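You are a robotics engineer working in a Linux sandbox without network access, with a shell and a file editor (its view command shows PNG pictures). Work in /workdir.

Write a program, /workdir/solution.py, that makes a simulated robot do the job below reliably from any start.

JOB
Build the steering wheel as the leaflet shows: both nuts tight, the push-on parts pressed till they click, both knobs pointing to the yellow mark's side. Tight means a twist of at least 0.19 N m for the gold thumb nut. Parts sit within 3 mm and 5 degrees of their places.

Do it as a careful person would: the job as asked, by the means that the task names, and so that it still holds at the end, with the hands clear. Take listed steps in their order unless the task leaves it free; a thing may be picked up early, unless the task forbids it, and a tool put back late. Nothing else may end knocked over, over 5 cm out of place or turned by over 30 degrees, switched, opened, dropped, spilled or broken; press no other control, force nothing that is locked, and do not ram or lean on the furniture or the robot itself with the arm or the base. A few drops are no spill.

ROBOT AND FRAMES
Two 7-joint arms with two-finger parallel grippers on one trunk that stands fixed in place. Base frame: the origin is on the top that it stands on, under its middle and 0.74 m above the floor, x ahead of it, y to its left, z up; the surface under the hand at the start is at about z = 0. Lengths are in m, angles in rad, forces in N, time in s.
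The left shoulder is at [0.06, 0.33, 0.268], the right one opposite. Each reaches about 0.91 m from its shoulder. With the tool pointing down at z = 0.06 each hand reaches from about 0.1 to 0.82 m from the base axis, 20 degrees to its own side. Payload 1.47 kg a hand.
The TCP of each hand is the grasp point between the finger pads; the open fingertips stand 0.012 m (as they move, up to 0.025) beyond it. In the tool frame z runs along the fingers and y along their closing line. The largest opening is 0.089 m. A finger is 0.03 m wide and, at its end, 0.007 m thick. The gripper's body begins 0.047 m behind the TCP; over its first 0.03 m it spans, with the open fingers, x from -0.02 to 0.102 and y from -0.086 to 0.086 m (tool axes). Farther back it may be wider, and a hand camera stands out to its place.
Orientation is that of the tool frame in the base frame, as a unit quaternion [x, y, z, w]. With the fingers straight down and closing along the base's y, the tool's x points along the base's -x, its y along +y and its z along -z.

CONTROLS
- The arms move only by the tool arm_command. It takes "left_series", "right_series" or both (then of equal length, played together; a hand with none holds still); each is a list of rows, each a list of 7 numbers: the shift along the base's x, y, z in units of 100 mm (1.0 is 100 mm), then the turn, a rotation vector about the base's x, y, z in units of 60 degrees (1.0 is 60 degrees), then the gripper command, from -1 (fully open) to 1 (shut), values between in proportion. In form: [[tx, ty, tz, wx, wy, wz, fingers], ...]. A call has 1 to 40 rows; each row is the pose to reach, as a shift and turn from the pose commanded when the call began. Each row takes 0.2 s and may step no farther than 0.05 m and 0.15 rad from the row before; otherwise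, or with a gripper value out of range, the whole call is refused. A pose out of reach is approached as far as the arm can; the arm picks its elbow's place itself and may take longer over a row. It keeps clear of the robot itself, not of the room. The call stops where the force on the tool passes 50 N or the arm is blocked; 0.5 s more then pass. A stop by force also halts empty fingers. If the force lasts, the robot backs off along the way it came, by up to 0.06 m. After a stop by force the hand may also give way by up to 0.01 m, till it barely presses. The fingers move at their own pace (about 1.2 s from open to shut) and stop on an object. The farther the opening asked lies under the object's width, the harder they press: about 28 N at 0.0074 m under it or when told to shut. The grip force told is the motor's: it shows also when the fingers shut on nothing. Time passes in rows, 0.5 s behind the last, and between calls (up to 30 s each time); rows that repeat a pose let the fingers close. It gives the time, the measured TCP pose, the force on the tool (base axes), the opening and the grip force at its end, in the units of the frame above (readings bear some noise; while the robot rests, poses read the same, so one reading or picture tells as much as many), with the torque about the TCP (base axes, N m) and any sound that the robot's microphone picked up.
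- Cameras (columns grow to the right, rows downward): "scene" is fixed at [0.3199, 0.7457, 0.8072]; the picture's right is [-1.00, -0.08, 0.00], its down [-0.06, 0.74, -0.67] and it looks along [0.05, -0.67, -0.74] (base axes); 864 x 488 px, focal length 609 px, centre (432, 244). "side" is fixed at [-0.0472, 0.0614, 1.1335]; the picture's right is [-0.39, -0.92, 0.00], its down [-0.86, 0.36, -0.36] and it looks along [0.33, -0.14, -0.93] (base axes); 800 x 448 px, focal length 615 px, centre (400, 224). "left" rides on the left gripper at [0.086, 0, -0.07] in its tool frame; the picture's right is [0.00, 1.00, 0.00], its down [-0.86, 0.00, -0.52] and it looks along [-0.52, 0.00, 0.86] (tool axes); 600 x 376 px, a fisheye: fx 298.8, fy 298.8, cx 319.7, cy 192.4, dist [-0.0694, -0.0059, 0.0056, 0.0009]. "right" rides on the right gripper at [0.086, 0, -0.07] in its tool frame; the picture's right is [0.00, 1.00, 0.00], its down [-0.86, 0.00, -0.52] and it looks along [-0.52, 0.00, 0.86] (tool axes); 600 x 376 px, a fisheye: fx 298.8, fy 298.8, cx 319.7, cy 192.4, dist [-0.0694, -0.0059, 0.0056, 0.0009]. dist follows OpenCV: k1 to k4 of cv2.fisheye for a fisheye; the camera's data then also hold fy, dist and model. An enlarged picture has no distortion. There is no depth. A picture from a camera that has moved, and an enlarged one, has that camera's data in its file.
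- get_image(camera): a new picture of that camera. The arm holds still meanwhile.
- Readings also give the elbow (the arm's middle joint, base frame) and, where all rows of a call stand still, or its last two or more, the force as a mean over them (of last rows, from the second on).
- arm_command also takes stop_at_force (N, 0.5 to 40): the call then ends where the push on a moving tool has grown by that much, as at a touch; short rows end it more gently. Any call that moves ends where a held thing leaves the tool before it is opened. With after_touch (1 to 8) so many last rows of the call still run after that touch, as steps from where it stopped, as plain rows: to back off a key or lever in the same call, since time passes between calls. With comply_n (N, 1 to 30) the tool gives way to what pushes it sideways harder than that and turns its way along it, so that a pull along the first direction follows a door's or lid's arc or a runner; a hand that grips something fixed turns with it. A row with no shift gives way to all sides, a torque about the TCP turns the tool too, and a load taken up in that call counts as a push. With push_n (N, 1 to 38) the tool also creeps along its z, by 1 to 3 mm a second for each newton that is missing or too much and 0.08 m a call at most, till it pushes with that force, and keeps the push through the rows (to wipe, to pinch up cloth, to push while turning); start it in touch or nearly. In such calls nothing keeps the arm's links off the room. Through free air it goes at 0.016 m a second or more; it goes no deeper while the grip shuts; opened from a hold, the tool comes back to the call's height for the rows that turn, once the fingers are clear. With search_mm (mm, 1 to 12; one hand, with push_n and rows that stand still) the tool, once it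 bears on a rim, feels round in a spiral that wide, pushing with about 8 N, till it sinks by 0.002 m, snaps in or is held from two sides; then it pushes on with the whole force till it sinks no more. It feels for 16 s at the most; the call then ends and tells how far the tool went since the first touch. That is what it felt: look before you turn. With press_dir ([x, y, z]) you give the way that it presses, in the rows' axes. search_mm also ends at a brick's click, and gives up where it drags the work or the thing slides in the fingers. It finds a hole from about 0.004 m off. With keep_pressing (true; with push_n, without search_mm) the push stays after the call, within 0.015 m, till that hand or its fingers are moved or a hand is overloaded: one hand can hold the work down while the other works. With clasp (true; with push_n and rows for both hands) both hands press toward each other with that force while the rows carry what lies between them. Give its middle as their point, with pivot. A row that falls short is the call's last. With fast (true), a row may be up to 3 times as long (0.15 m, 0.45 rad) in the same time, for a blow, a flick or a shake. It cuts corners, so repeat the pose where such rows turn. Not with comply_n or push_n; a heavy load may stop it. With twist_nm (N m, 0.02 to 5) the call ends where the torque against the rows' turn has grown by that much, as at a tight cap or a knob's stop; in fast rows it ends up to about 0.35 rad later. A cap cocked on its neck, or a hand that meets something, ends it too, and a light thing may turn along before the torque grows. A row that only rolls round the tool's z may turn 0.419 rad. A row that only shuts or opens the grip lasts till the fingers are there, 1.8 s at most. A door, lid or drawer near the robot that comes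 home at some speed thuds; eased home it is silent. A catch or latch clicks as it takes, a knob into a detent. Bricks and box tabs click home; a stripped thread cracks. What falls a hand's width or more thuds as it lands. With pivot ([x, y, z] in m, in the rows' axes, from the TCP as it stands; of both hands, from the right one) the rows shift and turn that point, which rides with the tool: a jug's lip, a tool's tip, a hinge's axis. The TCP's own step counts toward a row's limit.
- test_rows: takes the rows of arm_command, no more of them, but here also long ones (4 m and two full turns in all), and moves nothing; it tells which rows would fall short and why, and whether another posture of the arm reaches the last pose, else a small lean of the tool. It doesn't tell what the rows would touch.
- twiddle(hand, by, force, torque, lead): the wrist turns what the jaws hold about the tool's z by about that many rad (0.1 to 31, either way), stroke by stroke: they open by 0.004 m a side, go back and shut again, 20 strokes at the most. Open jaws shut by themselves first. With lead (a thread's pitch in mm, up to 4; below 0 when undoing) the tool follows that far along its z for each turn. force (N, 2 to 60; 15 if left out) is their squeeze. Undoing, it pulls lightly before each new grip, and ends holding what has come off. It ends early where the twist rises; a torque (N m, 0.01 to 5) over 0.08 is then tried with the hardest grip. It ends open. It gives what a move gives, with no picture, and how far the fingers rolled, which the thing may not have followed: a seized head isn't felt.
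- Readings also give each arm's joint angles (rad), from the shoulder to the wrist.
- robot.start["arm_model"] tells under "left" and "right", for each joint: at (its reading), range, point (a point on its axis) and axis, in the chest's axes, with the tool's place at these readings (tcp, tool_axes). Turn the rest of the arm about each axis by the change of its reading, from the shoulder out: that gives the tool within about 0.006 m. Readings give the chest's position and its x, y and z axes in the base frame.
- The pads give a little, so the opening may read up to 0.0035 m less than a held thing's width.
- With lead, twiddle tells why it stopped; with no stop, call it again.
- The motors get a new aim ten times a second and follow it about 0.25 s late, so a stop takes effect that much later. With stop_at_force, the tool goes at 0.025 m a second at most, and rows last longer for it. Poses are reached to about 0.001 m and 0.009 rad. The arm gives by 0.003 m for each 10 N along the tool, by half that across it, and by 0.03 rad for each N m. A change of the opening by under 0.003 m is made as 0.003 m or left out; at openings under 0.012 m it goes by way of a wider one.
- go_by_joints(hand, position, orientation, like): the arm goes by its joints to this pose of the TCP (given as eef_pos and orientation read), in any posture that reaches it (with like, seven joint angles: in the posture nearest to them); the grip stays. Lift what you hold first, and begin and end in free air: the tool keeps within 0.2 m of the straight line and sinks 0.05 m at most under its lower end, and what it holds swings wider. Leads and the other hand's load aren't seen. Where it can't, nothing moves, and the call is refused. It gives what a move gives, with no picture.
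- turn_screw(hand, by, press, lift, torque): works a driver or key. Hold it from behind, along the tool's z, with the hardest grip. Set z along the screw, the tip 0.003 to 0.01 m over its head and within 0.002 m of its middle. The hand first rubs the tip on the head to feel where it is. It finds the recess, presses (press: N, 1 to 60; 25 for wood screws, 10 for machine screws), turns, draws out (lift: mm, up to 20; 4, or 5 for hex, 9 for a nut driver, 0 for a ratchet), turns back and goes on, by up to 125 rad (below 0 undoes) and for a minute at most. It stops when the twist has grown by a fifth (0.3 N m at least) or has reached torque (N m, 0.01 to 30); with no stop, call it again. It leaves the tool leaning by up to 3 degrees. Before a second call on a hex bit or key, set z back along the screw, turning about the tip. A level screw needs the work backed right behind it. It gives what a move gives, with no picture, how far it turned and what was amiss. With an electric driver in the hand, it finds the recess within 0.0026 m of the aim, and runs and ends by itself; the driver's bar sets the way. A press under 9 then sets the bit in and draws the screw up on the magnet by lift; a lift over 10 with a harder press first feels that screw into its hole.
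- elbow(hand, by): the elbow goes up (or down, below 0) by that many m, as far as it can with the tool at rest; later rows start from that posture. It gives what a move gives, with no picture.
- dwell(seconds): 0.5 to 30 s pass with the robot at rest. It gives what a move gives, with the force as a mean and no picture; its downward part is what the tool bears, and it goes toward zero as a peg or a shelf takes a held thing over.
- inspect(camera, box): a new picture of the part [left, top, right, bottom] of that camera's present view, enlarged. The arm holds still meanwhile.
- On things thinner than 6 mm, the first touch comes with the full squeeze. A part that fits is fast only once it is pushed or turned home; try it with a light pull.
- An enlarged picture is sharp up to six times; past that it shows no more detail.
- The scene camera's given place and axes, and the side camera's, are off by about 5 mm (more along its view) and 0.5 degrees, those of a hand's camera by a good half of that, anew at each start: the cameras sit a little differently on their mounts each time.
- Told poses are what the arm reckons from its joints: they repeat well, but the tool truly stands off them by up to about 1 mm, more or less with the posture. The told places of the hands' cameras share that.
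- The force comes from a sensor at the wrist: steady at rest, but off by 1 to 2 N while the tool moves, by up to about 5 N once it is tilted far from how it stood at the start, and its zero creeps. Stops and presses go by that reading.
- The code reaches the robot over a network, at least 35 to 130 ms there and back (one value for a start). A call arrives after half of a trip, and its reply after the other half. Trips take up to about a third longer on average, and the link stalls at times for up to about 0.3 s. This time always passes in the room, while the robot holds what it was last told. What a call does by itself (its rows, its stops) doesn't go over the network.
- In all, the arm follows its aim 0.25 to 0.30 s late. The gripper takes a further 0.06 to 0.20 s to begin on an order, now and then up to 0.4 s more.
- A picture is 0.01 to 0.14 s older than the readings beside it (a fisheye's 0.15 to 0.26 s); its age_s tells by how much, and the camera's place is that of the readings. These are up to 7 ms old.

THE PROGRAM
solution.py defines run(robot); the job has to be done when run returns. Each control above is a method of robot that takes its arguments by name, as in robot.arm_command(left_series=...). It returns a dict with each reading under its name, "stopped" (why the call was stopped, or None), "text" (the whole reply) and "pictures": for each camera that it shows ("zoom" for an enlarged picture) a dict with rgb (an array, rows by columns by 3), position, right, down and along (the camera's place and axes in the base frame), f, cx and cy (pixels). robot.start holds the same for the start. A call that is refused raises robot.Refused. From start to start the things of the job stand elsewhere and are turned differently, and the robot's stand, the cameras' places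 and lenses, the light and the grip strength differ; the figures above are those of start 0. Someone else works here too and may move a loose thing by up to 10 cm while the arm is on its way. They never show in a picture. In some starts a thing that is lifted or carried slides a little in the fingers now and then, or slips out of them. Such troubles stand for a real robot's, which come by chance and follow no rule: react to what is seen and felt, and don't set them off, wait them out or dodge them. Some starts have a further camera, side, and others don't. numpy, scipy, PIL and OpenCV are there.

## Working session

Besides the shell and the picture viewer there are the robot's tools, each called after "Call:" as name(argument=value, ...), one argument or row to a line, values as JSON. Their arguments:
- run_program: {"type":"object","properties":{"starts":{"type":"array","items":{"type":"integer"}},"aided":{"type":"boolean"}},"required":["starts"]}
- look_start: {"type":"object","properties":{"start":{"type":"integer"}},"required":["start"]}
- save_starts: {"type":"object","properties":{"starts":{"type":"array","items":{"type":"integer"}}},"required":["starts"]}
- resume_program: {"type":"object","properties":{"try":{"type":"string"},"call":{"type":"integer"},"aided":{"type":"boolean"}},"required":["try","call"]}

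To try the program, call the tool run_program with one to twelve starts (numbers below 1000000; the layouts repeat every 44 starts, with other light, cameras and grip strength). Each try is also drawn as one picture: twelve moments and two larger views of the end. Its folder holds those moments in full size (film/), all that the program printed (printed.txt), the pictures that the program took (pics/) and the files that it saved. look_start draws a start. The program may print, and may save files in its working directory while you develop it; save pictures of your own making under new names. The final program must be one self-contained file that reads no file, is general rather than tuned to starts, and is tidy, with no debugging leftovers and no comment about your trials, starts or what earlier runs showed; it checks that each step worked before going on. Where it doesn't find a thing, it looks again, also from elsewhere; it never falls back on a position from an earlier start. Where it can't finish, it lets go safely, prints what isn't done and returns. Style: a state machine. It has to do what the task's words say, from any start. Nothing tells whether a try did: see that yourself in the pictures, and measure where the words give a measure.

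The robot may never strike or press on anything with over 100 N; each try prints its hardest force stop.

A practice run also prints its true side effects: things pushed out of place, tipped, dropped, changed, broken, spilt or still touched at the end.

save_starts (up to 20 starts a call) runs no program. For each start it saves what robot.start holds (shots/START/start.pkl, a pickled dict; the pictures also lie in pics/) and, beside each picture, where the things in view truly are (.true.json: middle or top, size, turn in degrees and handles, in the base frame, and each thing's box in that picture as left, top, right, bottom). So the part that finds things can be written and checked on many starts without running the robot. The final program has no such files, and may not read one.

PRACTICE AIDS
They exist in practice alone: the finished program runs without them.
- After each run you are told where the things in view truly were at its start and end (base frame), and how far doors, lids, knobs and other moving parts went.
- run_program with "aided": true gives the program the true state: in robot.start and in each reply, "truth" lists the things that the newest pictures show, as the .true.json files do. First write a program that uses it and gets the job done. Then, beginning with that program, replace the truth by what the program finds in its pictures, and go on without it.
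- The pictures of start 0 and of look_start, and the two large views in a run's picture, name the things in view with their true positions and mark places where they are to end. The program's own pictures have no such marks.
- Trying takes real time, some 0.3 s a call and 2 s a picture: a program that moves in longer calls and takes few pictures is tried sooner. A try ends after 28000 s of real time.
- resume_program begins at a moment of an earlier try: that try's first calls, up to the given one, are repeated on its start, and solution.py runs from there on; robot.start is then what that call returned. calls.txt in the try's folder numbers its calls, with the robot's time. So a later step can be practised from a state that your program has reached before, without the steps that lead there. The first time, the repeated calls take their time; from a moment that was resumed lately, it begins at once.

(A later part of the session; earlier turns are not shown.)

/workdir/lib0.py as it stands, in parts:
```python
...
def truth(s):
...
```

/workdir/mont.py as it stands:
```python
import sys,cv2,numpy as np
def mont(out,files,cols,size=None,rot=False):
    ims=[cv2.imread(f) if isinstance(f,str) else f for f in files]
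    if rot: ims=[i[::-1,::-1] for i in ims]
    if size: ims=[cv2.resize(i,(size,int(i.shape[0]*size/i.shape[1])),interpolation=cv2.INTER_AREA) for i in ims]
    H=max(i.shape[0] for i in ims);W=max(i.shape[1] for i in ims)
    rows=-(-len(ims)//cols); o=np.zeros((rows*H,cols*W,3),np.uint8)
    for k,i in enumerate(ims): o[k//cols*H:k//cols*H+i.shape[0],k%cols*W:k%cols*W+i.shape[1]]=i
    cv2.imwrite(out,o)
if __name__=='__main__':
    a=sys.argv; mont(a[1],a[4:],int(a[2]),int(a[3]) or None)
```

```bash
cd /workdir && cat src/25_parts.py src/30_vision.py
```

```text
# The wheel's own frame: x to the right, y toward the yellow mark, z up from the table. Parts stand on z = 0.
PLATE_EDGE = [(0, 74.1), (60, 74), (90, 73.4), (110.4, 71.8), (117.5, 70.7), (122.8, 68.9), (127.2, 65.4), (130, 60.6),
              (132.5, 49.4), (134.7, 22), (134.9, 0), (134.4, -25), (132.8, -45), (130.3, -59), (127.7, -64.2),
              (123.4, -67.4), (112.2, -69.1), (102, -68.8)]
STUDS = [(-66, -40), (66, -40)]
PINS = [(x, y) for x in (-118, 118) for y in (-35, 35)]
STEMS = [(-35, -33), (35, -33), (-58, 36), (-58, 0), (58, 36), (58, 0)]
CHIPS = [(-54, 14, 12, 8), (54, 20, 6, 14), (52, -8, 10, 5), (-28, -28, 10, 6), (0, -30, 14, 14), (30, -32, 8, 12)]
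LAMPS = ['green', 'green', 'yellow', 'red', 'yellow', 'green', 'green']
BORED = dict(facing=-1, weight=2)

WHEEL = Model(
    Solid('carbon', [(side * x, y, z) for x, y in PLATE_EDGE for side in (-1, 1) for z in (43, 46)], 12),
    block(None, 0, -66, 196, 10, 40, 48), block(None, 0, 0, 250, 120, 0, 42),
    mark('yellow', 0, 65, 20, 12, 46.2, weight=4),
    mark('light', 0, 0, 162, 112, 66, 4, weight=0.3), mark('dark', 0, 0, 156, 106, 66, 1, weight=0.3),
    *[block(None, x, 0, 3, 112, 46, 66) for x in (-79.5, 79.5)],
    *[block(None, 0, y, 162, 3, 46, 66) for y in (-54.5, 54.5)],
    *[drum('yellow', x, y, 5.5, 48, 50, weight=2) for x in (-66, 66) for y in (-40, 40)],
    *[drum(None, x, y, 3, 50, 75) for x, y in STUDS], *[drum(None, x, y, 3, 46, 52.9) for x, y in PINS],
    *[spot('light', x, y, 3, 53, weight=2) for x, y in PINS])
BOARD = Model(
    block('green', 0, 0, 150, 100, 0, 2, 2),
    block('plain', 0, 4, 35.8, 11.8, 2, 12, bevel=0.4, weight=2), block('plain', 0, 44, 19.7, 4.8, 2, 10, bevel=0.4, weight=2),
    *[block('plain', *chip, 2, 3.5, weight=1.5) for chip in CHIPS],
    *[spot('any', x, y, 3.6, 0, **BORED) for x, y in STUDS])
FACE = Model(
    block('any', 0, 0, 162, 112, 0, 3, 5), drum('dark', 0, -33, 13, 3, 15, bevel=1),
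    *[drum('dark', x, y, 10.5, 3, 5) for x, y in STEMS],
    *[drum('light', x, y, 4, 5, 11, bevel=1, weight=0.5) for x, y in STEMS],
    *[mark('any', 0, y, length, width, z, facing=facing, weight=0.5)
      for y, length, width in ((12, 60, 44), (44, 58, 13)) for z, facing in ((3, 1), (0, -1))])
DISPLAY = Model(
    block('dark', 0, 0, 58, 42, 0, 20, 1, 0.6), mark('light', 0, 0, 52.3, 34.2, 20.1),
    mark('dark', 0, 11.6, 47, 5.6, 20.1), mark('dark', 0, -3.7, 10.2, 20.7, 20.1))
BAR = Model(
    block('grey', 0, 0, 56, 11, 0, 20, 1.5, 0.5), mark('dark', 0, 0, 20.6, 5.6, 0, facing=-1),
    *[spot(colour, 7.5 * (k - 3), 0, 2.5, 20.3) for k, colour in enumerate(LAMPS)])
NUT = Model(
    drum('yellow', 0, 0, 12.1, 4.5, 15, bevel=1.4), drum('yellow', 0, 0, 7.8, 0, 4.5),
    spot('dark', 0, 0, 3.35, 14.3, weight=2), spot('dark', 0, 0, 3.35, 0.3, **BORED))
GRIP = Model(
    Solid('red', np.vstack([ring(0, 0, width, length, z, 0.44 * width) for z, width, length in
                            ((0, 26.9, 114.8), (6, 29, 117.2), (12, 28.6, 116.4), (17, 27.6, 113.8), (20, 22.1, 108))]), 12),
    *[spot('dark', 0, y, 3.3, 0, **BORED) for y in (-35, 35)])


def cap_model(colour):
    return Model(drum(colour, 0, 0, 9.5, 0, 13, bevel=1.4), spot('dark', 0, 0, 4.3, 0, **BORED))


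def knob_model(colour, pointer=True):
    return Model(drum(colour, 0, 0, 10.3, 0, 18, bevel=2.2), spot('dark', 0, 0, 4.3, 0, **BORED),
                 *[mark('pale', 0, 4.25, 2.3, 8.5, 18.1, weight=2)] * pointer)


def fingertip(gap):
    """How far the fingertips stand beyond the TCP at this opening."""
    return np.interp(gap / MM, [0, 15, 30, 40, 55, 70, 80, 88.8], [23.8, 24.4, 24.4, 23.9, 21.5, 18.2, 15.1, 11.6]) * MM


def hand_model(gap):
    """The gripper in its tool frame. Only the fingers have a look."""
    inner, tip = gap / MM / 2, fingertip(gap) / MM
    elbow = 57 + 0.68 * inner
    solids = [block(None, 3, 0, 52, 104, -85, -45), block(None, 0, 0, 76, 104, -190, -85, 30),
              block(None, 73, 0, 74, 28, -125, -62), block(None, -46, 0, 26, 90, -122, -78)]
    for side in (-1, 1):
        solids += [block('dark', 0, side * (inner + 3.5), 29.6, 7, tip - 37, tip - 0.3),
                   block('dark', 0, side * (inner + 10.5), 15, 7, tip - 45, tip - 8.7),
                   block(None, 0, side * (inner + 11), 30, 16, tip - 52, tip - 37.5),
                   block(None, 0, side * (inner + 5 + elbow) / 2, 30, elbow - inner - 5, -80, tip - 54),
                   block(None, 0, side * (inner + 25), 14, 16, tip - 54, tip - 45)]
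    return Model(*solids)


# ---------------------------------------------------------------- vision

# How the inside of an outline differs from its surroundings, as weights on the logarithms of red, green and blue.
LOOKS = {
    'light': (1, 1, 1), 'dark': (-1, -1, -1), 'any': (0, 0, 0), 'grey': (7, -7, 0), 'paper': (6, -4, 0),
    'carbon': (2, -4, -1), 'red': (3, -1.5, -1.5), 'orange': (3, -1, -2), 'yellow': (2, 1, -3),
    'green': (-2.5, 5, -2.5), 'plain': (2.5, -5, 2.5), 'blue': (-3, -1, 4), 'purple': (1, -4, 3), 'pale': (0, 3, 0),
}
HUES = {'red': -4, 'orange': -40, 'yellow': -78, 'green': -137, 'blue': 127, 'purple': 60}
TABLE_TINT = np.array([-0.17, 0.0, -0.03])


def logs(rgb):
    return np.log(np.maximum(rgb, 0) + 12)


def sample(image, pixels):
    flat = pixels.reshape(-1, pixels.shape[-2], 2).astype(np.float32)
    values = cv2.remap(image, flat, None, cv2.INTER_LINEAR, borderMode=cv2.BORDER_REPLICATE)
    return values.reshape(pixels.shape[:-1] + image.shape[2:])


class View:
    """A picture with its camera. Blockers are bodies known to stand in the line of sight."""

    def __init__(self, picture, shift=0.0, blockers=()):
        u, _, v = np.linalg.svd(np.array([picture['right'], picture['down'], picture['along']], float))
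        self.axes, self.eye = u @ v, np.array(picture['position'], float) + shift
        self.focal = np.array([picture['f'], picture.get('fy', picture['f'])])
        self.middle = np.array([picture['cx'], picture['cy']]) - 0.5
        self.bend = picture['dist'] if picture.get('model') == 'fisheye' else None
        self.rgb = cv2.GaussianBlur(np.asarray(picture['rgb'], np.float32), (0, 0), 0.8)
        self.size = np.array(self.rgb.shape[1::-1])
        self.blockers = list(blockers)

    def project(self, points):
        local = (points - self.eye) @ self.axes.T
        if self.bend is None:
            return self.middle + self.focal * local[..., :2] / np.maximum(local[..., 2:], 1e-3)
        off_axis = np.hypot(local[..., :1], local[..., 1:2]) + 1e-9
        angle = np.arctan2(off_axis, local[..., 2:])
        bent = angle * np.polyval([*self.bend[::-1], 1], np.minimum(angle, 1.3) ** 2)
        return self.middle + self.focal * local[..., :2] * bent / off_axis

    def shows(self, pixels, border=4):
        inside = ((pixels > border) & (pixels < self.size - border - 1)).all(-1)
        return inside if self.bend is None else inside & (norm((pixels - self.middle) / self.focal) < 0.96)

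    def scale(self, point):
        """Pixels per metre at the point."""
        reach = point - self.eye
        return self.focal[0] / max(norm(reach) if self.bend is not None else reach @ self.axes[2], 0.02)

    def hidden(self, points, bodies=()):
        """Which of the points lie behind or inside a blocker or one of the given bodies."""
        covered = np.zeros(len(points), bool)
        for body in [*self.blockers, *bodies]:
            covered |= body.cuts(self.eye, points).any(1)
        return covered


@dataclass
class Edges:
    points: np.ndarray
    normals: np.ndarray
    looks: np.ndarray
    weights: np.ndarray
    share: float


def outline(view, body, others=(), spacing=5.0, most=120):
    """Points on the outlines of the body's solids that the view should show, with their outward normals in it."""
    eye = apply(inverse(body.pose), view.eye)
    scale = view.scale(body.pose[:3, 3])
    rows = []
    for index, solid in enumerate(body.model.solids):
        sight = eye - solid.centre
        if solid.look is None or (solid.facing and solid.facing * sight[2] < 0.2 * norm(sight)):
            continue
        corners = apply(body.pose, solid.corners)
        pixels = view.project(corners)
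        start = cv2.convexHull(pixels.astype(np.float32), returnPoints=False)[:, 0]
        end = np.roll(start, -1)
        lengths = norm(pixels[end] - pixels[start]) + 1e-6
        run = np.cumsum(lengths)
        count = int(np.clip(run[-1] / spacing, 8, most))
        along = (np.arange(count) + 0.5) * run[-1] / count
        side = np.searchsorted(run, along)
        share = 1 - (run[side] - along) / lengths[side]
        direction = corners[end[side]] - corners[start[side]]
        extra = [*LOOKS[solid.look], solid.weight * run[-1] / count / scale, index]
        rows.append(np.hstack([corners[start[side]] + share[:, None] * direction, direction, np.tile(extra, (count, 1))]))
    rows = np.vstack(rows)
    points, pixels = rows[:, :3], view.project(rows[:, :3])
    tangents = view.project(points + 1e-3 * rows[:, 3:6]) - pixels
    normals = tangents[:, ::-1] * (1, -1) / (norm(tangents)[:, None] + 1e-12)
    own = body.cuts(view.eye, points)
    own[np.arange(len(rows)), rows[:, 10].astype(int)] = False
    free = ~own.any(1)
    seen = free & view.shows(pixels) & ~view.hidden(points, others)
    share = rows[seen, 9].sum() / max(rows[free, 9].sum(), 1e-9)
    return Edges(points[seen], normals[seen], rows[seen, 6:9], rows[seen, 9], share)


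def contrast(drop, looks):
    """How well a step in the logarithms of the colour, from outside to inside, is of the expected kind."""
    return np.where(looks.any(-1), (drop * looks).sum(-1), 2 * norm(drop) - 0.1)


def scan(view, body, reach, step, yaws, others=()):
    """The best pose of the body on a level grid of shifts and turns, with its score."""
    offsets = np.arange(-round(reach / step), round(reach / step) + 1) * step
    shifts = np.array([(x, y, 0) for x in offsets for y in offsets if np.hypot(x, y) <= reach + step / 2])
    width = max(0.8 * step * view.scale(body.pose[:3, 3]), 1.5)
    image = logs(cv2.GaussianBlur(view.rgb, (0, 0), width / 3))
    best = (-np.inf, body.pose)
    for yaw in yaws:
        turned = body.at(moved(body.pose, turn=Z * yaw))
        edges = outline(view, turned, others, max(2 * width, 4), 40)
        if len(edges.points) < 5:
            continue
        pixels = view.project(edges.points + shifts[:, None])
        drop = sample(image, pixels - width * edges.normals) - sample(image, pixels + width * edges.normals)
        scores = (np.tanh(contrast(drop, edges.looks)) * view.shows(pixels)) @ edges.weights
        if scores.max() > best[0]:
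            best = (scores.max(), moved(turned.pose, shifts[scores.argmax()]))
    return body.at(best[1])


def trace(view, edges, reach):
    """For each outline point the offset in pixels of the likeliest edge along its normal, and that edge's contrast."""
    steps = np.arange(-np.ceil(reach) - 2.5, np.ceil(reach) + 2.6, 0.5)
    colours = sample(view.rgb, view.project(edges.points)[:, None] + steps[:, None] * edges.normals[:, None])
    levels = logs(colours)
    kind = contrast(levels[:, :-8] - levels[:, 8:], edges.looks[:, None])[:, 1:-1]
    sharp = norm(colours[:, 2:-6] - colours[:, 6:-2])
    before, here, after = sharp[:, :-2], sharp[:, 1:-1], sharp[:, 2:]
    steps = steps[5:-5]
    merit = np.tanh(np.maximum(kind, 0) / 1.5) * ((here >= before) & (here > after)) * np.exp(-(steps / reach) ** 2 / 2)
    pick = np.arange(len(merit)), merit.argmax(1)
    fraction = (before - after)[pick] / np.minimum(2 * (before - 2 * here + after)[pick], -1e-6)
    return steps[pick[1]] + 0.5 * np.clip(fraction, -0.5, 0.5), np.where(merit[pick] > 0, kind[pick], 0)


@dataclass
class Match:
    """A body laid over a picture: the share of its outline in sight, and how much of that the picture bears out."""
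    body: 'Body'
    share: float = 0.0
    support: float = 0.0
    evidence: float = 0.0


def fit(view, body, spread, reach, others=()):
    """Draws the body's outline onto the picture's edges. Spread: the doubt in its shift and its turn, by base axis."""
    doubt, change = np.maximum(spread, 1e-6), np.zeros(6)
    scale = view.scale(body.pose[:3, 3])
    finest = max(0.7 * MM * scale, 1.6)
    for radius in np.geomspace(max(reach * scale, finest), finest, 5).tolist() + [finest]:
        edges = outline(view, body, others)
        if len(edges.points) < 8:
            return Match(body)
        offsets, strengths = trace(view, edges, radius)
        pixels, levers = view.project(edges.points), edges.points - body.pose[:3, 3]
        slopes = np.stack([((view.project(edges.points + 1e-4 * axis) - pixels) * edges.normals).sum(1) / 1e-4
                           for axis in np.eye(3)], 1)
        slopes = np.hstack([slopes, np.cross(levers, slopes)])
        trust = np.clip(strengths - 0.2, 0, 1) * edges.weights / (3 * MM) / (radius / 3) ** 2
        update = np.zeros(6)
        for softness in (1.0, 0.6, 0.35, 0.35):
            weights = trust / (1 + ((offsets - slopes @ update) / (softness * radius)) ** 2) ** 2
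            update = np.linalg.solve(slopes.T * weights @ slopes + np.diag(doubt ** -2),
                                     slopes.T @ (weights * offsets) - change / doubt ** 2)
        change += update
        body = body.at(moved(body.pose, update[:3], update[3:]))
    borne = np.clip(strengths / 0.3 - 0.7, 0, 1) * np.clip(2 - 2.5 * abs(offsets - slopes @ update) / finest, 0, 1)
    return Match(body, edges.share, borne @ edges.weights / edges.weights.sum(), (2 * borne - 1) @ edges.weights)
```

```bash
cd /workdir && cat dev.py kin.py lib0.py base.py
```

```text
import sys,glob,pickle,json,numpy as np,cv2
np.set_printoptions(suppress=True,linewidth=200,precision=2)
import types
S=types.ModuleType('sol'); sys.modules['sol']=S
exec(compile(''.join(open(f).read() for f in sorted(glob.glob('/workdir/src/[1-8]*.py'))),'sol','exec'),S.__dict__)
globals().update({k:v for k,v in S.__dict__.items() if not k.startswith('__')})
from mont import mont
from lib0 import truth
def load(f): return pickle.load(open(f,'rb'))
def toolpose(p):
    h=p['hand']; st=p['state']; return make_pose(st[h+'_eef_pos'],Rotation.from_quat(st[h+'_orientation']).as_matrix())
def draw(view,bodies,others=(),k=1.5,crop=None,text=None):
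    im=cv2.resize((255*(view.rgb[...,::-1].clip(0,255)/255)**.65).astype(np.uint8),None,fx=k,fy=k,interpolation=cv2.INTER_CUBIC)
    for b in bodies:
        e=outline(view,b,[o for o in others if o is not b])
        if not len(e.points): continue
        fin=max(0.7*MM*view.scale(b.pose[:3,3]),1.6); o,st=trace(view,e,fin)
        for x,oo,ss in zip(view.project(e.points),o,st): cv2.circle(im,tuple(int(v) for v in ((x+.5)*k-.5)*16),12,(0,255,0) if abs(oo)<0.6*fin and ss>0.36 else (0,0,255),-1,cv2.LINE_AA,4)
    if crop:
        c=view.project(bodies[0].pose[:3,3])*k; r=int(crop*view.scale(bodies[0].pose[:3,3])*k); im=cv2.resize(cv2.getRectSubPix(im,(2*r,2*r),(float(c[0]),float(c[1]))),(450,450))
    if text: cv2.putText(im,text,(4,16),0,0.5,(0,255,255),1,cv2.LINE_AA)
    return im
def bundle(views,make,par,pose,fixed=(),shifts=None,reaches=(3,2,1.2,.8,.7,.7),viewsig=.4,posesig=(20,20,.01,.01,.01,50),others=None,dsig=3):
    """joint fit of model dimensions, pose, a shared camera offset (shifts = tool axes per view) and per-view offsets"""
    from scipy.optimize import least_squares
    names=[k for k in par if k not in fixed]; m=len(names); nv=len(views); x=np.r_[[par[k] for k in names],np.zeros(9+3*nv)]; x0=x.copy()
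    def un(x):
        P=dict(par); P.update(zip(names,x[:m])); M=moved(pose,x[m:m+3]*MM,x[m+3:m+6]*MM)
        return make(type('o',(),P)),P,[moved(M,-(x[m+9+3*v:m+12+3*v]+(shifts[v]@x[m+6:m+9] if shifts else 0))*MM) for v in range(nv)],M
    for it,reach in enumerate(reaches):
        mod,P,Ms,M=un(x); rows=[]
        alt=[]
        for j in range(m):
            y=x.copy(); y[j]+=0.2; alt.append(un(y)[0])
        A=[];b=[];w=[]
        for v,(vw,Mv) in enumerate(zip(views,Ms)):
            sc=vw.scale(Mv[:3,3]); rad=max(reach*MM*sc,1.6)
            for si,so in enumerate(mod.solids):
                if so.look is None: continue
                one=Model(*[s if k==si else __import__('copy').copy(s) for k,s in enumerate(mod.solids)])
                for k,s in enumerate(one.solids):
                    if k!=si: s.look=None
                try: e=outline(vw,Body(one,Mv),others[v] if others else (),4)
                except ValueError: continue
                if not len(e.points): continue
                o,st=trace(vw,e,rad); px=vw.project(e.points)
                sl=np.stack([((vw.project(e.points+1e-4*a)-px)*e.normals).sum(1)/1e-4 for a in np.eye(3)],1)*MM
                def sup(md): return (e.normals@vw.project(apply(Mv,md.solids[si].corners)).T).max(1)
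                s0=sup(mod); J=np.zeros((len(o),len(x)))
                for j in range(m): J[:,j]=(sup(alt[j])-s0)/0.2
                J[:,m:m+3]=sl; J[:,m+3:m+6]=np.cross(e.points-Mv[:3,3],sl); J[:,m+9+3*v:m+12+3*v]=-sl
                if shifts: J[:,m+6:m+9]=-sl@shifts[v]
                A.append(J/rad); b.append(o/rad); w.append(np.clip(st-.2,0,1)*e.weights/(3*MM)*9)
        A=np.vstack(A); b=np.concatenate(b); w=np.concatenate(w)
        sig=np.r_[np.full(m,.01 if it==0 else 2),posesig,[dsig]*3,[viewsig]*3*nv]; u=np.zeros(len(x))
        for soft in(1,.6,.35,.35):
            ww=w/(1+((b-A@u)/soft)**2)**2; H=A.T*ww@A+np.diag(sig**-2.); u=np.linalg.solve(H,A.T@(ww*b)-(x-x0)/sig**2)
        x=x+u
    mod,P,Ms,M=un(x); sd=np.sqrt(np.diag(np.linalg.inv(H)))
    print(', '.join(f'{k}={P[k]:.2f}({s:.2f})' for k,s in zip(names,sd)))
    print('  pose',M[:3,3]*1e3,rotvec(M[:3,:3])/DEG,'delta',x[m+6:m+9],'view sd',x[m+9:].reshape(-1,3).std(0))
    return mod,Ms,x[m+6:m+9]*MM
def Tm(R=np.eye(3),p=(0,0,0)):
    M=np.eye(4); M[:3,:3]=R; M[:3,3]=p; return M
class Kin:
    def __init__(s,start,h):
        m=start['arm_model'][h]; C=np.array(start['chest axes']).T; o=np.array(start['chest position'])
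        s.at=np.array(m['at']); s.ax=np.array(m['axis'])@C.T; s.ax/=np.linalg.norm(s.ax,axis=1)[:,None]; s.pt=np.array(m['point'])@C.T+o; s.rng=np.array(m['range'])
        s.tool=Tm(Rot.from_quat(start[h+'_orientation']).as_matrix(),start[h+'_eef_pos'])
    def fk(s,q):
        Rs=Rot.from_rotvec(s.ax*(q-s.at)[:,None]).as_matrix(); M=np.eye(4); A=[];P=[]
        for R,a,p in zip(Rs,s.ax,s.pt):
            A.append(M[:3,:3]@a); P.append(M[:3,:3]@p+M[:3,3]); M=M@Tm(R,p-R@p)
        return M@s.tool,np.array(A),np.array(P)
    def ik(s,p,R,sw=0):
        w=p-R[:,2]*0.25-s.pt[0]; az=np.arctan2(w[1],w[0]); yaw=np.arctan2(-R[0,1],R[1,1])
        q=np.array([-az,0,sw,1.8,0,1.3,(yaw-az)%(2*np.pi)-np.pi]); free=[0,1,3,4,5,6]
        for _ in range(40):
            M,A,P=s.fk(q); e=np.r_[p-M[:3,3],0.3*Rot.from_matrix(R@M[:3,:3].T).as_rotvec()]
            if np.linalg.norm(e)<1e-4: break
            J=np.c_[np.cross(A,M[:3,3]-P),0.3*A][free].T; d=np.linalg.solve(J.T@J+1e-4*np.eye(6),J.T@e); q[free]+=d*min(1,0.4/abs(d).max())
        q[6]=(q[6]+np.pi)%(2*np.pi)-np.pi
        return q,np.linalg.norm(e)<1e-3,np.minimum(q-s.rng[:,0],s.rng[:,1]-q).min()
def gj(b,h,p,R,sw=0,tag='gj'):
    q,ok,m=b.K[h].ik(np.array(p,float),R,sw); t=b.last['clock']; q0=b.last[h+'_joint angles']
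    try: b.last=b.r.go_by_joints(hand=h,position=[float(x) for x in p],orientation=[float(x) for x in Rot.from_matrix(R).as_quat()],like=[float(x) for x in np.clip(q,*b.K[h].rng.T)])
    except b.r.Refused as e: b.p(tag,'refused',np.round(p,3),ok,np.round(q,2),e); return False
    b.cmd[h]=(np.array(p,float),R); b.say(h,tag); b.p('   dt %.1f dq %.2f'%(b.last['clock']-t,abs(np.array(q0)-b.last[h+'_joint angles']).max()),np.round(q,2),b.last[h+'_joint angles']); return True
def azi(h,p): return np.degrees(np.arctan2(p[1]-(0.33 if h=='left' else -0.33),p[0]-0.06))
def carry(b,h,p,yaw,step=0.03):
    p0=b.cmd[h][0]; y0=b.yaw(h); a0=azi(h,p0); a1=azi(h,p)
    r0=np.degrees(b.last[h+'_joint angles'][6])+180; r0=r0+((y0-a0)-r0+180)%360-180; d=(yaw-a1)%360-r0+a1-a0
    n=int(max(1,np.ceil(abs(d)/150)))
    for k in range(1,n+1):
        r=b.move(h,p0+(np.array(p)-p0)*k/n,down(np.radians(y0+d*k/n)),step=step,tag='carry'); b.p('   elbow',r[h+'_elbow'],r[h+'_joint angles'])
        if r['stopped']: return False
    return True
import json,glob,pickle,numpy as np
def truth(s):
    d={}
    for f in glob.glob(f'/workdir/shots/{s}/pics/*.true.json'):
        cnt={}
        for t in json.load(open(f))['things']:
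            key=(t['name'],tuple(t['centre']))
            d[key]=t
    return list(d.values())
import numpy as np, cv2, time, pickle
from scipy.spatial.transform import Rotation as Rot
np.set_printoptions(suppress=True,linewidth=200)
DOWN=np.diag([-1.,1,-1])
def Rz(a): return Rot.from_rotvec([0,0,a]).as_matrix()
def down(yaw=0,pitch=0): return Rz(yaw)@Rot.from_rotvec([0,pitch,0]).as_matrix()@DOWN
def project(p,X):
    X=np.atleast_2d(np.array(X,float))-p['position']
    c=np.stack([X@p['right'],X@p['down'],X@p['along']],1)
    if p.get('model')=='fisheye':
        r=np.hypot(c[:,0],c[:,1]); th=np.arctan2(r,c[:,2]); k=p['dist']
        d=th*(1+k[0]*th**2+k[1]*th**4+k[2]*th**6+k[3]*th**8)/np.maximum(r,1e-9)
        return np.stack([p['cx']+p['f']*d*c[:,0],p['cy']+p['fy']*d*c[:,1]],1)
    return np.stack([p['cx']+p['f']*c[:,0]/c[:,2],p['cy']+p['f']*c[:,1]/c[:,2]],1)
CAMR=np.array([[0,1,0],[-0.855,0,-0.5185],[-0.5185,0,0.855]]); CAMP=np.array([0.086,0,-0.07])
class B:
    def __init__(s,robot):
        s.r=robot; s.last=robot.start; s.g={h:1-2*robot.start[h+'_finger_gap']/0.0888 for h in('left','right')}
        for h in s.g:
            s.g[h]=float(np.clip(s.g[h],-1,1))
            if robot.start[h+'_gripper_force']>3: s.g[h]=1
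        s.cmd={h:(s.pos(h),s.R(h)) for h in s.g}
        s.log=open('log.txt','w')
    def p(s,*a): print(*a,file=s.log,flush=True)
    def pos(s,h): return np.array(s.last[h+'_eef_pos'])
    def R(s,h): return Rot.from_quat(s.last[h+'_orientation']).as_matrix()
    def sync(s,h): s.cmd[h]=(s.pos(h),s.R(h))
    def say(s,h,tag=''):
        l=s.last
        s.p(tag,'t=%.1f'%l['clock'],h[0],l[h+'_eef_pos'],np.round(Rot.from_matrix(s.R(h)@DOWN.T).as_rotvec(degrees=True),1),'e',np.round((s.pos(h)-s.cmd[h][0])*1e3,1),'F',l[h+'_force'],'M',l[h+'_moment'],'gap',l[h+'_finger_gap'],l[h+'_gripper_force'],'q7',l[h+'_joint angles'][6],*[x for x in l['text'].split('\n') if not x.startswith(('left_','right_','clock','chest','left joints','right joints'))])
    def move(s,h,p=None,R=None,g=None,step=0.045,hold=0,quiet=False,tag='move',n=None,**kw):
        p0,R0=s.cmd[h]
        p=p0 if p is None else np.array(p,float); R=R0 if R is None else R
        if g is not None: s.g[h]=g
        w=Rot.from_matrix(R@R0.T).as_rotvec(); d=p-p0
        n=n or int(max(1,np.ceil(np.linalg.norm(d)/step),np.ceil(np.linalg.norm(w)/0.14)))
        rows=[[*(d*10*k/n),*(w/(np.pi/3)*k/n),s.g[h]] for k in range(1,n+1)]
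        rows+=[rows[-1]]*hold
        s.last=s.r.arm_command(**{h+'_series':[[float(x) for x in r] for r in rows]},**kw)
        s.cmd[h]=(p,R)
        if not quiet or s.last['stopped']: s.say(h,tag)
        if s.last['stopped'] or np.linalg.norm(s.pos(h)-p)>0.008 or 'push_n' in kw: s.sync(h)
        return s.last
    def rel(s,h,d,**kw): return s.move(h,s.cmd[h][0]+np.array(d),**kw)
    def grip(s,h,gap,**kw):
        return s.move(h,g=float(np.clip(1-2*gap/0.0888,-1,1)),tag='grip',**kw)
    def save(s,name,p,h=None):
        p=dict(p); p['state']={k:v for k,v in s.last.items() if k not in('pictures','text')}; p['hand']=h
        cv2.imwrite(name+'.png',p['rgb'][...,::-1]); pickle.dump(p,open(name+'.pkl','wb'))
    def pic(s,c,name):
        r=s.r.get_image(camera=c); p=r['pictures'][c]; s.save(name,p,c); return p
    def zoom(s,c,box,name):
        r=s.r.inspect(camera=c,box=[int(b) for b in box]); p=r['pictures']['zoom']; s.save(name,p,c); return p
    def cam(s,h):
        if h in('scene','side'): return s.r.start['pictures'][h]
        R=s.R(h); A=CAMR@R.T
        return dict(position=s.pos(h)+R@CAMP,right=A[0],down=A[1],along=A[2],f=298.8,fy=298.8,cx=319.7,cy=192.4,dist=[-0.0694,-0.0059,0.0056,0.0009],model='fisheye')
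    def zat(s,h,X,half,name):
        u,v=project(s.cam(h),X)[0]; W,H=(600,376) if h in s.g else s.cam(h)['rgb'].shape[1::-1]
        u=np.clip(u,half,W-half); v=np.clip(v,half,H-half)
        return s.zoom(h,[u-half,v-half,u+half,v+half],name)
    def aim(s,h,X,dist,yaw,pitch,**kw):
        R=down(yaw,pitch); a=np.array([-0.35,0,0.937])
        return s.move(h,np.array(X)-R@a*dist-R@CAMP,R,hold=2,**kw)
    def truth(s,name=''):
        for t in s.last['truth']:
            if name in t['name']: s.p('   truth',t['name'],t['centre'],t['yaw'],t['tilt'],t['foot_top_z'])
    def T(s,name,k=0):
        for t in s.last.get('truth',[]): s.tr.setdefault(t['name'],[]); 
        L=[t for t in s.last['truth'] if name in t['name']]
        return L[k]
    tr={}
    def yaw(s,h):
        y=s.cmd[h][1][:,1]; return np.degrees(np.arctan2(-y[0],y[1]))
    def go(s,h,p,yaw=None,**kw):
        y0=s.yaw(h); yaw=y0 if yaw is None else yaw; p0,R0=s.cmd[h]; p=np.array(p,float)
        d=(yaw-y0+180)%360-180
        if abs(d)>20:
            for d in(d,d-np.sign(d)*360):
                rows=[[*((p-p0)*10*k/8),*(Rot.from_matrix(down(np.radians(y0+d*k/8))@R0.T).as_rotvec()/(np.pi/3)),s.g[h]] for k in range(1,9)]
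                t=s.r.test_rows(**{h+'_series':[[float(x) for x in r] for r in rows]})['text']
                if 'every row' in t: break
                s.p('test',d,t[:300])
        n=int(max(1,np.ceil(abs(d)/150)))
        for k in range(1,n+1): r=s.move(h,p0+(p-p0)*k/n,down(np.radians(y0+d*k/n)),**kw)
        return r
    def touch(s,h,dz,f=3,step=0.002,**kw): return s.rel(h,[0,0,-dz],step=step,stop_at_force=f,tag='touch',**kw)
    def push(s,h,f,n=5,**kw): return s.move(h,n=n,push_n=f,tag='push%g'%f,**kw)
    def see(s,h,X,half,name):
        s.move(h,n=2,quiet=True); return s.zat(h,X,half,name)
W0=np.array([0.3793,-0.0701,0]); WR=Rz(np.radians(-90))
def W(x,y,z): return W0+WR@np.array([x,y,z])*1e-3
def L(c,yaw,x,y,z): return np.array([c[0],c[1],0])+Rz(np.radians(yaw))@np.array([x,y,z])*1e-3

def find(b,name,near=None):
    Ls=[t for t in b.last['truth'] if name in t['name']]
    if near is not None: Ls.sort(key=lambda t:np.linalg.norm(np.array(t['centre'][:2])-near[:2]))
    return Ls[0]
def tip(yaw,pitch,P,reach=0.0215):
    R=down(np.radians(yaw),np.radians(pitch)); return np.array(P)-R[:,2]*reach,R
def fetch(b,h,name,loc,z,open_,yawf,near=None):
    """aided pick with retry; z = fingertip height"""
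    reach={0.03:0.0243,0.04:0.0245,0.07:0.0215,0.045:0.0243}[open_]
    for k in range(3):
        b.pic('side','_'); b.move(h,n=1,quiet=True)
        t=find(b,name,near); c=t['centre']; y=t['yaw']; yaw=yawf(y); b.grip(h,open_,quiet=True)
        b.go(h,L(c,y,*loc,115),yaw,quiet=True); b.go(h,L(c,y,*loc,z+reach*1e3+15),yaw,quiet=True); b.touch(h,0.015,step=0.004); b.grip(h,0)
        b.rel(h,[0,0,0.03],step=0.015,quiet=True)
        if b.last[h+'_finger_gap']>0.008: return yaw-y,z+reach*1e3
```

View /workdir/start0/pics/000_scene.png

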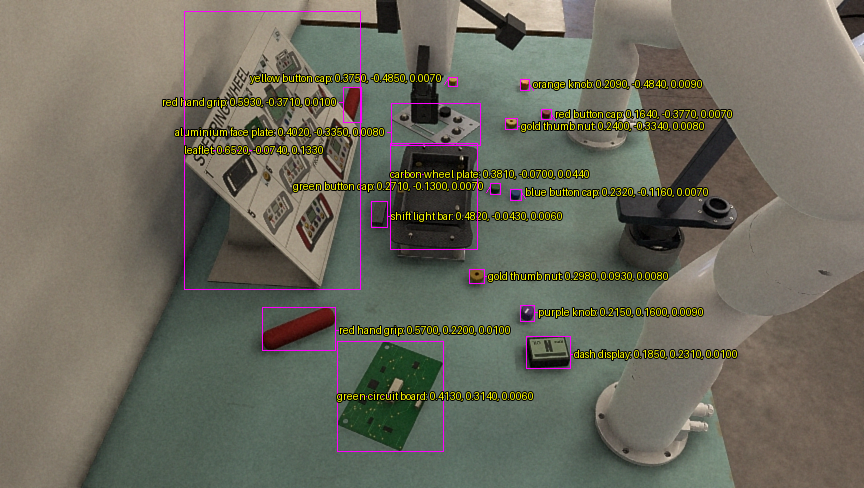

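```bash
cd /workdir && cat solution.py | head -150; ls runs; ls runs/019_start0; python3 -c "
from lib0 import *
for t in truth(0): print(t)
"
```

```text
import numpy as np, cv2, time, pickle
from scipy.spatial.transform import Rotation as Rot
np.set_printoptions(suppress=True,linewidth=200)
DOWN=np.diag([-1.,1,-1])
def Rz(a): return Rot.from_rotvec([0,0,a]).as_matrix()
def down(yaw=0,pitch=0): return Rz(yaw)@Rot.from_rotvec([0,pitch,0]).as_matrix()@DOWN
def project(p,X):
    X=np.atleast_2d(np.array(X,float))-p['position']
    c=np.stack([X@p['right'],X@p['down'],X@p['along']],1)
    if p.get('model')=='fisheye':
        r=np.hypot(c[:,0],c[:,1]); th=np.arctan2(r,c[:,2]); k=p['dist']
        d=th*(1+k[0]*th**2+k[1]*th**4+k[2]*th**6+k[3]*th**8)/np.maximum(r,1e-9)
        return np.stack([p['cx']+p['f']*d*c[:,0],p['cy']+p['fy']*d*c[:,1]],1)
    return np.stack([p['cx']+p['f']*c[:,0]/c[:,2],p['cy']+p['f']*c[:,1]/c[:,2]],1)
CAMR=np.array([[0,1,0],[-0.855,0,-0.5185],[-0.5185,0,0.855]]); CAMP=np.array([0.086,0,-0.07])
class B:
    def __init__(s,robot):
        s.r=robot; s.last=robot.start; s.g={h:1-2*robot.start[h+'_finger_gap']/0.0888 for h in('left','right')}
        for h in s.g:
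            s.g[h]=float(np.clip(s.g[h],-1,1))
            if robot.start[h+'_gripper_force']>3: s.g[h]=1
        s.cmd={h:(s.pos(h),s.R(h)) for h in s.g}
        s.log=open('log.txt','w')
    def p(s,*a): print(*a,file=s.log,flush=True)
    def pos(s,h): return np.array(s.last[h+'_eef_pos'])
    def R(s,h): return Rot.from_quat(s.last[h+'_orientation']).as_matrix()
    def sync(s,h): s.cmd[h]=(s.pos(h),s.R(h))
    def say(s,h,tag=''):
        l=s.last
        s.p(tag,'t=%.1f'%l['clock'],h[0],l[h+'_eef_pos'],np.round(Rot.from_matrix(s.R(h)@DOWN.T).as_rotvec(degrees=True),1),'e',np.round((s.pos(h)-s.cmd[h][0])*1e3,1),'F',l[h+'_force'],'M',l[h+'_moment'],'gap',l[h+'_finger_gap'],l[h+'_gripper_force'],'q7',l[h+'_joint angles'][6],*[x for x in l['text'].split('\n') if not x.startswith(('left_','right_','clock','chest','left joints','right joints'))])
    def move(s,h,p=None,R=None,g=None,step=0.045,hold=0,quiet=False,tag='move',n=None,**kw):
        p0,R0=s.cmd[h]
        p=p0 if p is None else np.array(p,float); R=R0 if R is None else R
        if g is not None: s.g[h]=g
        w=Rot.from_matrix(R@R0.T).as_rotvec(); d=p-p0
        n=n or int(max(1,np.ceil(np.linalg.norm(d)/step),np.ceil(np.linalg.norm(w)/0.14)))
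        rows=[[*(d*10*k/n),*(w/(np.pi/3)*k/n),s.g[h]] for k in range(1,n+1)]
        rows+=[rows[-1]]*hold
        s.last=s.r.arm_command(**{h+'_series':[[float(x) for x in r] for r in rows]},**kw)
        s.cmd[h]=(p,R)
        if not quiet or s.last['stopped']: s.say(h,tag)
        if s.last['stopped'] or np.linalg.norm(s.pos(h)-p)>0.008 or 'push_n' in kw: s.sync(h)
        return s.last
    def rel(s,h,d,**kw): return s.move(h,s.cmd[h][0]+np.array(d),**kw)
    def grip(s,h,gap,**kw):
        return s.move(h,g=float(np.clip(1-2*gap/0.0888,-1,1)),tag='grip',**kw)
    def save(s,name,p,h=None):
        p=dict(p); p['state']={k:v for k,v in s.last.items() if k not in('pictures','text')}; p['hand']=h
        cv2.imwrite(name+'.png',p['rgb'][...,::-1]); pickle.dump(p,open(name+'.pkl','wb'))
    def pic(s,c,name):
        r=s.r.get_image(camera=c); p=r['pictures'][c]; s.save(name,p,c); return p
    def zoom(s,c,box,name):
        r=s.r.inspect(camera=c,box=[int(b) for b in box]); p=r['pictures']['zoom']; s.save(name,p,c); return p
    def cam(s,h):
        if h in('scene','side'): return s.r.start['pictures'][h]
        R=s.R(h); A=CAMR@R.T
        return dict(position=s.pos(h)+R@CAMP,right=A[0],down=A[1],along=A[2],f=298.8,fy=298.8,cx=319.7,cy=192.4,dist=[-0.0694,-0.0059,0.0056,0.0009],model='fisheye')
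    def zat(s,h,X,half,name):
        u,v=project(s.cam(h),X)[0]; W,H=(600,376) if h in s.g else s.cam(h)['rgb'].shape[1::-1]
        u=np.clip(u,half,W-half); v=np.clip(v,half,H-half)
        return s.zoom(h,[u-half,v-half,u+half,v+half],name)
    def aim(s,h,X,dist,yaw,pitch,**kw):
        R=down(yaw,pitch); a=np.array([-0.35,0,0.937])
        return s.move(h,np.array(X)-R@a*dist-R@CAMP,R,hold=2,**kw)
    def truth(s,name=''):
        for t in s.last['truth']:
            if name in t['name']: s.p('   truth',t['name'],t['centre'],t['yaw'],t['tilt'],t['foot_top_z'])
    def T(s,name,k=0):
        for t in s.last.get('truth',[]): s.tr.setdefault(t['name'],[]); 
        L=[t for t in s.last['truth'] if name in t['name']]
        return L[k]
    tr={}
    def yaw(s,h):
        y=s.cmd[h][1][:,1]; return np.degrees(np.arctan2(-y[0],y[1]))
    def go(s,h,p,yaw=None,**kw):
        y0=s.yaw(h); yaw=y0 if yaw is None else yaw; p0,R0=s.cmd[h]; p=np.array(p,float)
        d=(yaw-y0+180)%360-180
        if abs(d)>20:
            for d in(d,d-np.sign(d)*360):
                rows=[[*((p-p0)*10*k/8),*(Rot.from_matrix(down(np.radians(y0+d*k/8))@R0.T).as_rotvec()/(np.pi/3)),s.g[h]] for k in range(1,9)]
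                t=s.r.test_rows(**{h+'_series':[[float(x) for x in r] for r in rows]})['text']
                if 'every row' in t: break
                s.p('test',d,t[:300])
        n=int(max(1,np.ceil(abs(d)/150)))
        for k in range(1,n+1): r=s.move(h,p0+(p-p0)*k/n,down(np.radians(y0+d*k/n)),**kw)
        return r
    def touch(s,h,dz,f=3,step=0.002,**kw): return s.rel(h,[0,0,-dz],step=step,stop_at_force=f,tag='touch',**kw)
    def push(s,h,f,n=5,**kw): return s.move(h,n=n,push_n=f,tag='push%g'%f,**kw)
    def see(s,h,X,half,name):
        s.move(h,n=2,quiet=True); return s.zat(h,X,half,name)
W0=np.array([0.3793,-0.0701,0]); WR=Rz(np.radians(-90))
def W(x,y,z): return W0+WR@np.array([x,y,z])*1e-3
def L(c,yaw,x,y,z): return np.array([c[0],c[1],0])+Rz(np.radians(yaw))@np.array([x,y,z])*1e-3

def find(b,name,near=None):
    Ls=[t for t in b.last['truth'] if name in t['name']]
    if near is not None: Ls.sort(key=lambda t:np.linalg.norm(np.array(t['centre'][:2])-near[:2]))
    return Ls[0]
def tip(yaw,pitch,P,reach=0.0215):
    R=down(np.radians(yaw),np.radians(pitch)); return np.array(P)-R[:,2]*reach,R
def fetch(b,h,name,loc,z,open_,yawf,near=None):
    """aided pick with retry; z = fingertip height"""
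    reach={0.03:0.0243,0.04:0.0245,0.07:0.0215,0.045:0.0243}[open_]
    for k in range(3):
        b.pic('side','_'); b.move(h,n=1,quiet=True)
        t=find(b,name,near); c=t['centre']; y=t['yaw']; yaw=yawf(y); b.grip(h,open_,quiet=True)
        b.go(h,L(c,y,*loc,115),yaw,quiet=True); b.go(h,L(c,y,*loc,z+reach*1e3+15),yaw,quiet=True); b.touch(h,0.015,step=0.004); b.grip(h,0)
        b.rel(h,[0,0,0.03],step=0.015,quiet=True)
        if b.last[h+'_finger_gap']>0.008: return yaw-y,z+reach*1e3
def Tm(R=np.eye(3),p=(0,0,0)):
    M=np.eye(4); M[:3,:3]=R; M[:3,3]=p; return M
class Kin:
    def __init__(s,start,h):
        m=start['arm_model'][h]; C=np.array(start['chest axes']).T; o=np.array(start['chest position'])
        s.at=np.array(m['at']); s.ax=np.array(m['axis'])@C.T; s.ax/=np.linalg.norm(s.ax,axis=1)[:,None]; s.pt=np.array(m['point'])@C.T+o; s.rng=np.array(m['range'])
        s.tool=Tm(Rot.from_quat(start[h+'_orientation']).as_matrix(),start[h+'_eef_pos'])
    def fk(s,q):
        Rs=Rot.from_rotvec(s.ax*(q-s.at)[:,None]).as_matrix(); M=np.eye(4); A=[];P=[]
        for R,a,p in zip(Rs,s.ax,s.pt):
            A.append(M[:3,:3]@a); P.append(M[:3,:3]@p+M[:3,3]); M=M@Tm(R,p-R@p)
        return M@s.tool,np.array(A),np.array(P)
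    def ik(s,p,R,sw=0):
        w=p-R[:,2]*0.25-s.pt[0]; az=np.arctan2(w[1],w[0]); yaw=np.arctan2(-R[0,1],R[1,1])
        q=np.array([-az,0,sw,1.8,0,1.3,(yaw-az)%(2*np.pi)-np.pi]); free=[0,1,3,4,5,6]
        for _ in range(40):
            M,A,P=s.fk(q); e=np.r_[p-M[:3,3],0.3*Rot.from_matrix(R@M[:3,:3].T).as_rotvec()]
            if np.linalg.norm(e)<1e-4: break
            J=np.c_[np.cross(A,M[:3,3]-P),0.3*A][free].T; d=np.linalg.solve(J.T@J+1e-4*np.eye(6),J.T@e); q[free]+=d*min(1,0.4/abs(d).max())
        q[6]=(q[6]+np.pi)%(2*np.pi)-np.pi
        return q,np.linalg.norm(e)<1e-3,np.minimum(q-s.rng[:,0],s.rng[:,1]-q).min()
def gj(b,h,p,R,sw=0,tag='gj'):
    q,ok,m=b.K[h].ik(np.array(p,float),R,sw); t=b.last['clock']; q0=b.last[h+'_joint angles']
    try: b.last=b.r.go_by_joints(hand=h,position=[float(x) for x in p],orientation=[float(x) for x in Rot.from_matrix(R).as_quat()],like=[float(x) for x in np.clip(q,*b.K[h].rng.T)])
    except b.r.Refused as e: b.p(tag,'refused',np.round(p,3),ok,np.round(q,2),e); return False
    b.cmd[h]=(np.array(p,float),R); b.say(h,tag); b.p('   dt %.1f dq %.2f'%(b.last['clock']-t,abs(np.array(q0)-b.last[h+'_joint angles']).max()),np.round(q,2),b.last[h+'_joint angles']); return True
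def azi(h,p): return np.degrees(np.arctan2(p[1]-(0.33 if h=='left' else -0.33),p[0]-0.06))
def carry(b,h,p,yaw,step=0.03):
    p0=b.cmd[h][0]; y0=b.yaw(h); a0=azi(h,p0); a1=azi(h,p)
    r0=np.degrees(b.last[h+'_joint angles'][6])+180; r0=r0+((y0-a0)-r0+180)%360-180; d=(yaw-a1)%360-r0+a1-a0
    n=int(max(1,np.ceil(abs(d)/150)))
    for k in range(1,n+1):
        r=b.move(h,p0+(np.array(p)-p0)*k/n,down(np.radians(y0+d*k/n)),step=step,tag='carry'); b.p('   elbow',r[h+'_elbow'],r[h+'_joint angles'])
        if r['stopped']: return False
    return True
SP=dict(board=((0,4),3,0.03,0,(0,4),80),display=((0,0),12.5,0.07,90,(0,12),66),face=((0,-33),3.5,0.04,0,(0,-33),80),nut=((0,0),8,0.04,0,None,80),knob=((0,0),6,0.04,0,None,82),cap=((0,0),4,0.04,90,None,82),grip=((0,0),4,0.045,90,None,60))
def assemble(b,h,name,kind,tgt=None,near=None):
    loc,z,op,rel,t0,zb=SP[kind]; tgt=tgt or t0; zz=z+(21.5 if op>0.06 else 24.4); b.p('=====',name)
    for k in range(3):
        t=b.things[name][0] if k==0 else find(b,name,near)
        if k==0 and near is not None: t=min(b.things[name],key=lambda t:np.linalg.norm(np.array(t['centre'][:2])-near))
003_start0
004_start0
005_start0
006_start0
007_start0
008_start0
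009_start0
010_start0
011_start0
012_start0
013_start0
014_start0
015_start0
016_start0
017_start0
018_start0
019_start0
019_start10
019_start19
019_start21
019_start23
019_start25
019_start28
019_start3
019_start31
019_start32
019_start7
019_start9
020_start0
021_start0
021_start24
021_start26
021_start33
calls.txt
film
film.png
log.txt
pics
printed.txt
s0left.pkl
s0left.png
s0right.pkl
s0right.png
s0scene.pkl
s0scene.png
s0side.pkl
s0side.png
s1left.pkl
s1left.png
s1right.pkl
s1right.png
s1scene.pkl
s1scene.png
s1side.pkl
s1side.png
s2left.pkl
s2left.png
s2right.pkl
s2right.png
s2scene.pkl
s2scene.png
s2side.pkl
s2side.png
solution.py
{'name': 'green circuit board', 'centre': [0.413, 0.314, 0.006], 'size': [0.15, 0.1, 0.012], 'yaw': 72.0, 'tilt': 0, 'foot_top_z': [0.0, 0.012], 'box': [392, 69, 492, 157]}
{'name': 'aluminium face plate', 'centre': [0.402, -0.335, 0.008], 'size': [0.162, 0.112, 0.016], 'yaw': -35.0, 'tilt': 0, 'foot_top_z': [0.0, 0.016], 'box': [75, 68, 134, 171]}
{'name': 'dash display', 'centre': [0.185, 0.231, 0.01], 'size': [0.058, 0.042, 0.02], 'yaw': 9.0, 'tilt': 0, 'foot_top_z': [0.0, 0.02], 'box': [385, -45, 427, 0]}
{'name': 'shift light bar', 'centre': [0.482, -0.043, 0.006], 'size': [0.056, 0.011, 0.02], 'yaw': 89.0, 'tilt': 90, 'foot_top_z': [0.0, 0.011], 'box': [213, 146, 247, 162]}
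{'name': 'gold thumb nut', 'centre': [0.298, 0.093, 0.008], 'size': [0.023, 0.022, 0.015], 'yaw': 76.0, 'tilt': 0, 'foot_top_z': [0.0, 0.015], 'box': [302, 31, 318, 47]}
{'name': 'gold thumb nut', 'centre': [0.24, -0.334, 0.008], 'size': [0.023, 0.022, 0.015], 'yaw': 11.0, 'tilt': 0, 'foot_top_z': [0.0, 0.015], 'box': [79, 40, 95, 60]}
{'name': 'orange knob', 'centre': [0.209, -0.484, 0.009], 'size': [0.02, 0.02, 0.018], 'yaw': -69.0, 'tilt': 0, 'foot_top_z': [0.0, 0.018], 'box': [42, 47, 57, 66]}
{'name': 'purple knob', 'centre': [0.215, 0.16, 0.009], 'size': [0.02, 0.02, 0.018], 'yaw': -30.0, 'tilt': 0, 'foot_top_z': [0.0, 0.018], 'box': [349, -19, 366, -5]}
{'name': 'red button cap', 'centre': [0.164, -0.377, 0.007], 'size': [0.019, 0.019, 0.013], 'yaw': 44.0, 'tilt': 0, 'foot_top_z': [0.0, 0.013], 'box': [67, 13, 83, 32]}
{'name': 'yellow button cap', 'centre': [0.375, -0.485, 0.007], 'size': [0.019, 0.019, 0.013], 'yaw': 113.0, 'tilt': 0, 'foot_top_z': [0.0, 0.013], 'box': [54, 118, 63, 130]}
{'name': 'green button cap', 'centre': [0.271, -0.13, 0.007], 'size': [0.019, 0.019, 0.013], 'yaw': 101.0, 'tilt': 0, 'foot_top_z': [0.0, 0.013], 'box': [163, 31, 179, 45]}
{'name': 'blue button cap', 'centre': [0.232, -0.116, 0.007], 'size': [0.019, 0.019, 0.013], 'yaw': -101.0, 'tilt': 0, 'foot_top_z': [0.0, 0.013], 'box': [169, 7, 186, 23]}
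{'name': 'red hand grip', 'centre': [0.57, 0.22, 0.01], 'size': [0.029, 0.116, 0.02], 'yaw': 123.0, 'tilt': 0, 'foot_top_z': [0.0, 0.02], 'box': [363, 171, 402, 225]}
{'name': 'red hand grip', 'centre': [0.593, -0.371, 0.01], 'size': [0.029, 0.116, 0.02], 'yaw': 0.0, 'tilt': 0, 'foot_top_z': [0.0, 0.02], 'box': [92, 199, 129, 215]}
{'name': 'carbon wheel plate', 'centre': [0.381, -0.07, 0.044], 'size': [0.266, 0.139, 0.063], 'yaw': -90.0, 'tilt': 0, 'foot_top_z': [0.012, 0.075], 'box': [117, 46, 292, 154]}
{'name': 'leaflet', 'centre': [0.652, -0.074, 0.133], 'size': [0.42, 0.193, 0.265], 'yaw': -89.0, 'tilt': 0, 'foot_top_z': [0.0, 0.265], 'box': [90, 191, 345, 372]}
```

```bash
cd /workdir && python3 mont.py v/a.png 3 600 runs/019_start{3,21}/s{0,1,2}left.png runs/019_start{3,21}/s{0,1,2}right.png 2>&1; cat mont.py; grep -n "def run" -A40 runs/019_start3/solution.py | head -60
```

```text
import sys,cv2,numpy as np
def mont(out,files,cols,size=None,rot=False):
    ims=[cv2.imread(f) if isinstance(f,str) else f for f in files]
    if rot: ims=[i[::-1,::-1] for i in ims]
    if size: ims=[cv2.resize(i,(size,int(i.shape[0]*size/i.shape[1])),interpolation=cv2.INTER_AREA) for i in ims]
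    H=max(i.shape[0] for i in ims);W=max(i.shape[1] for i in ims)
    rows=-(-len(ims)//cols); o=np.zeros((rows*H,cols*W,3),np.uint8)
    for k,i in enumerate(ims): o[k//cols*H:k//cols*H+i.shape[0],k%cols*W:k%cols*W+i.shape[1]]=i
    cv2.imwrite(out,o)
if __name__=='__main__':
    a=sys.argv; mont(a[1],a[4:],int(a[2]),int(a[3]) or None)
117:def run(robot):
118-    b=B(robot); r=np.radians; b.p(time.time(),b.pos('left'),b.pos('right'))
119-    both(b,(b.pos('left')*[1,1,0]+[0,0,0.36],DOWN),(b.pos('right')*[1,1,0]+[0,0,0.36],DOWN))
120-    for k,(L,R) in enumerate([(((0.32,0.12,0.36),down(0,r(20))),((0.28,-0.50,0.36),down(0,r(20)))),
121-        (((0.52,0.30,0.36),down(0,r(15))),((0.55,-0.38,0.36),down(0,r(15)))),
122-        (((0.30,0.42,0.36),down(0,r(20))),((0.36,-0.14,0.36),down(0,r(20))))]):
123-        both(b,L,R)
124-        for c in b.r.start['pictures']: b.pic(c,f's{k}{c}')
125-    b.p(time.time())
```

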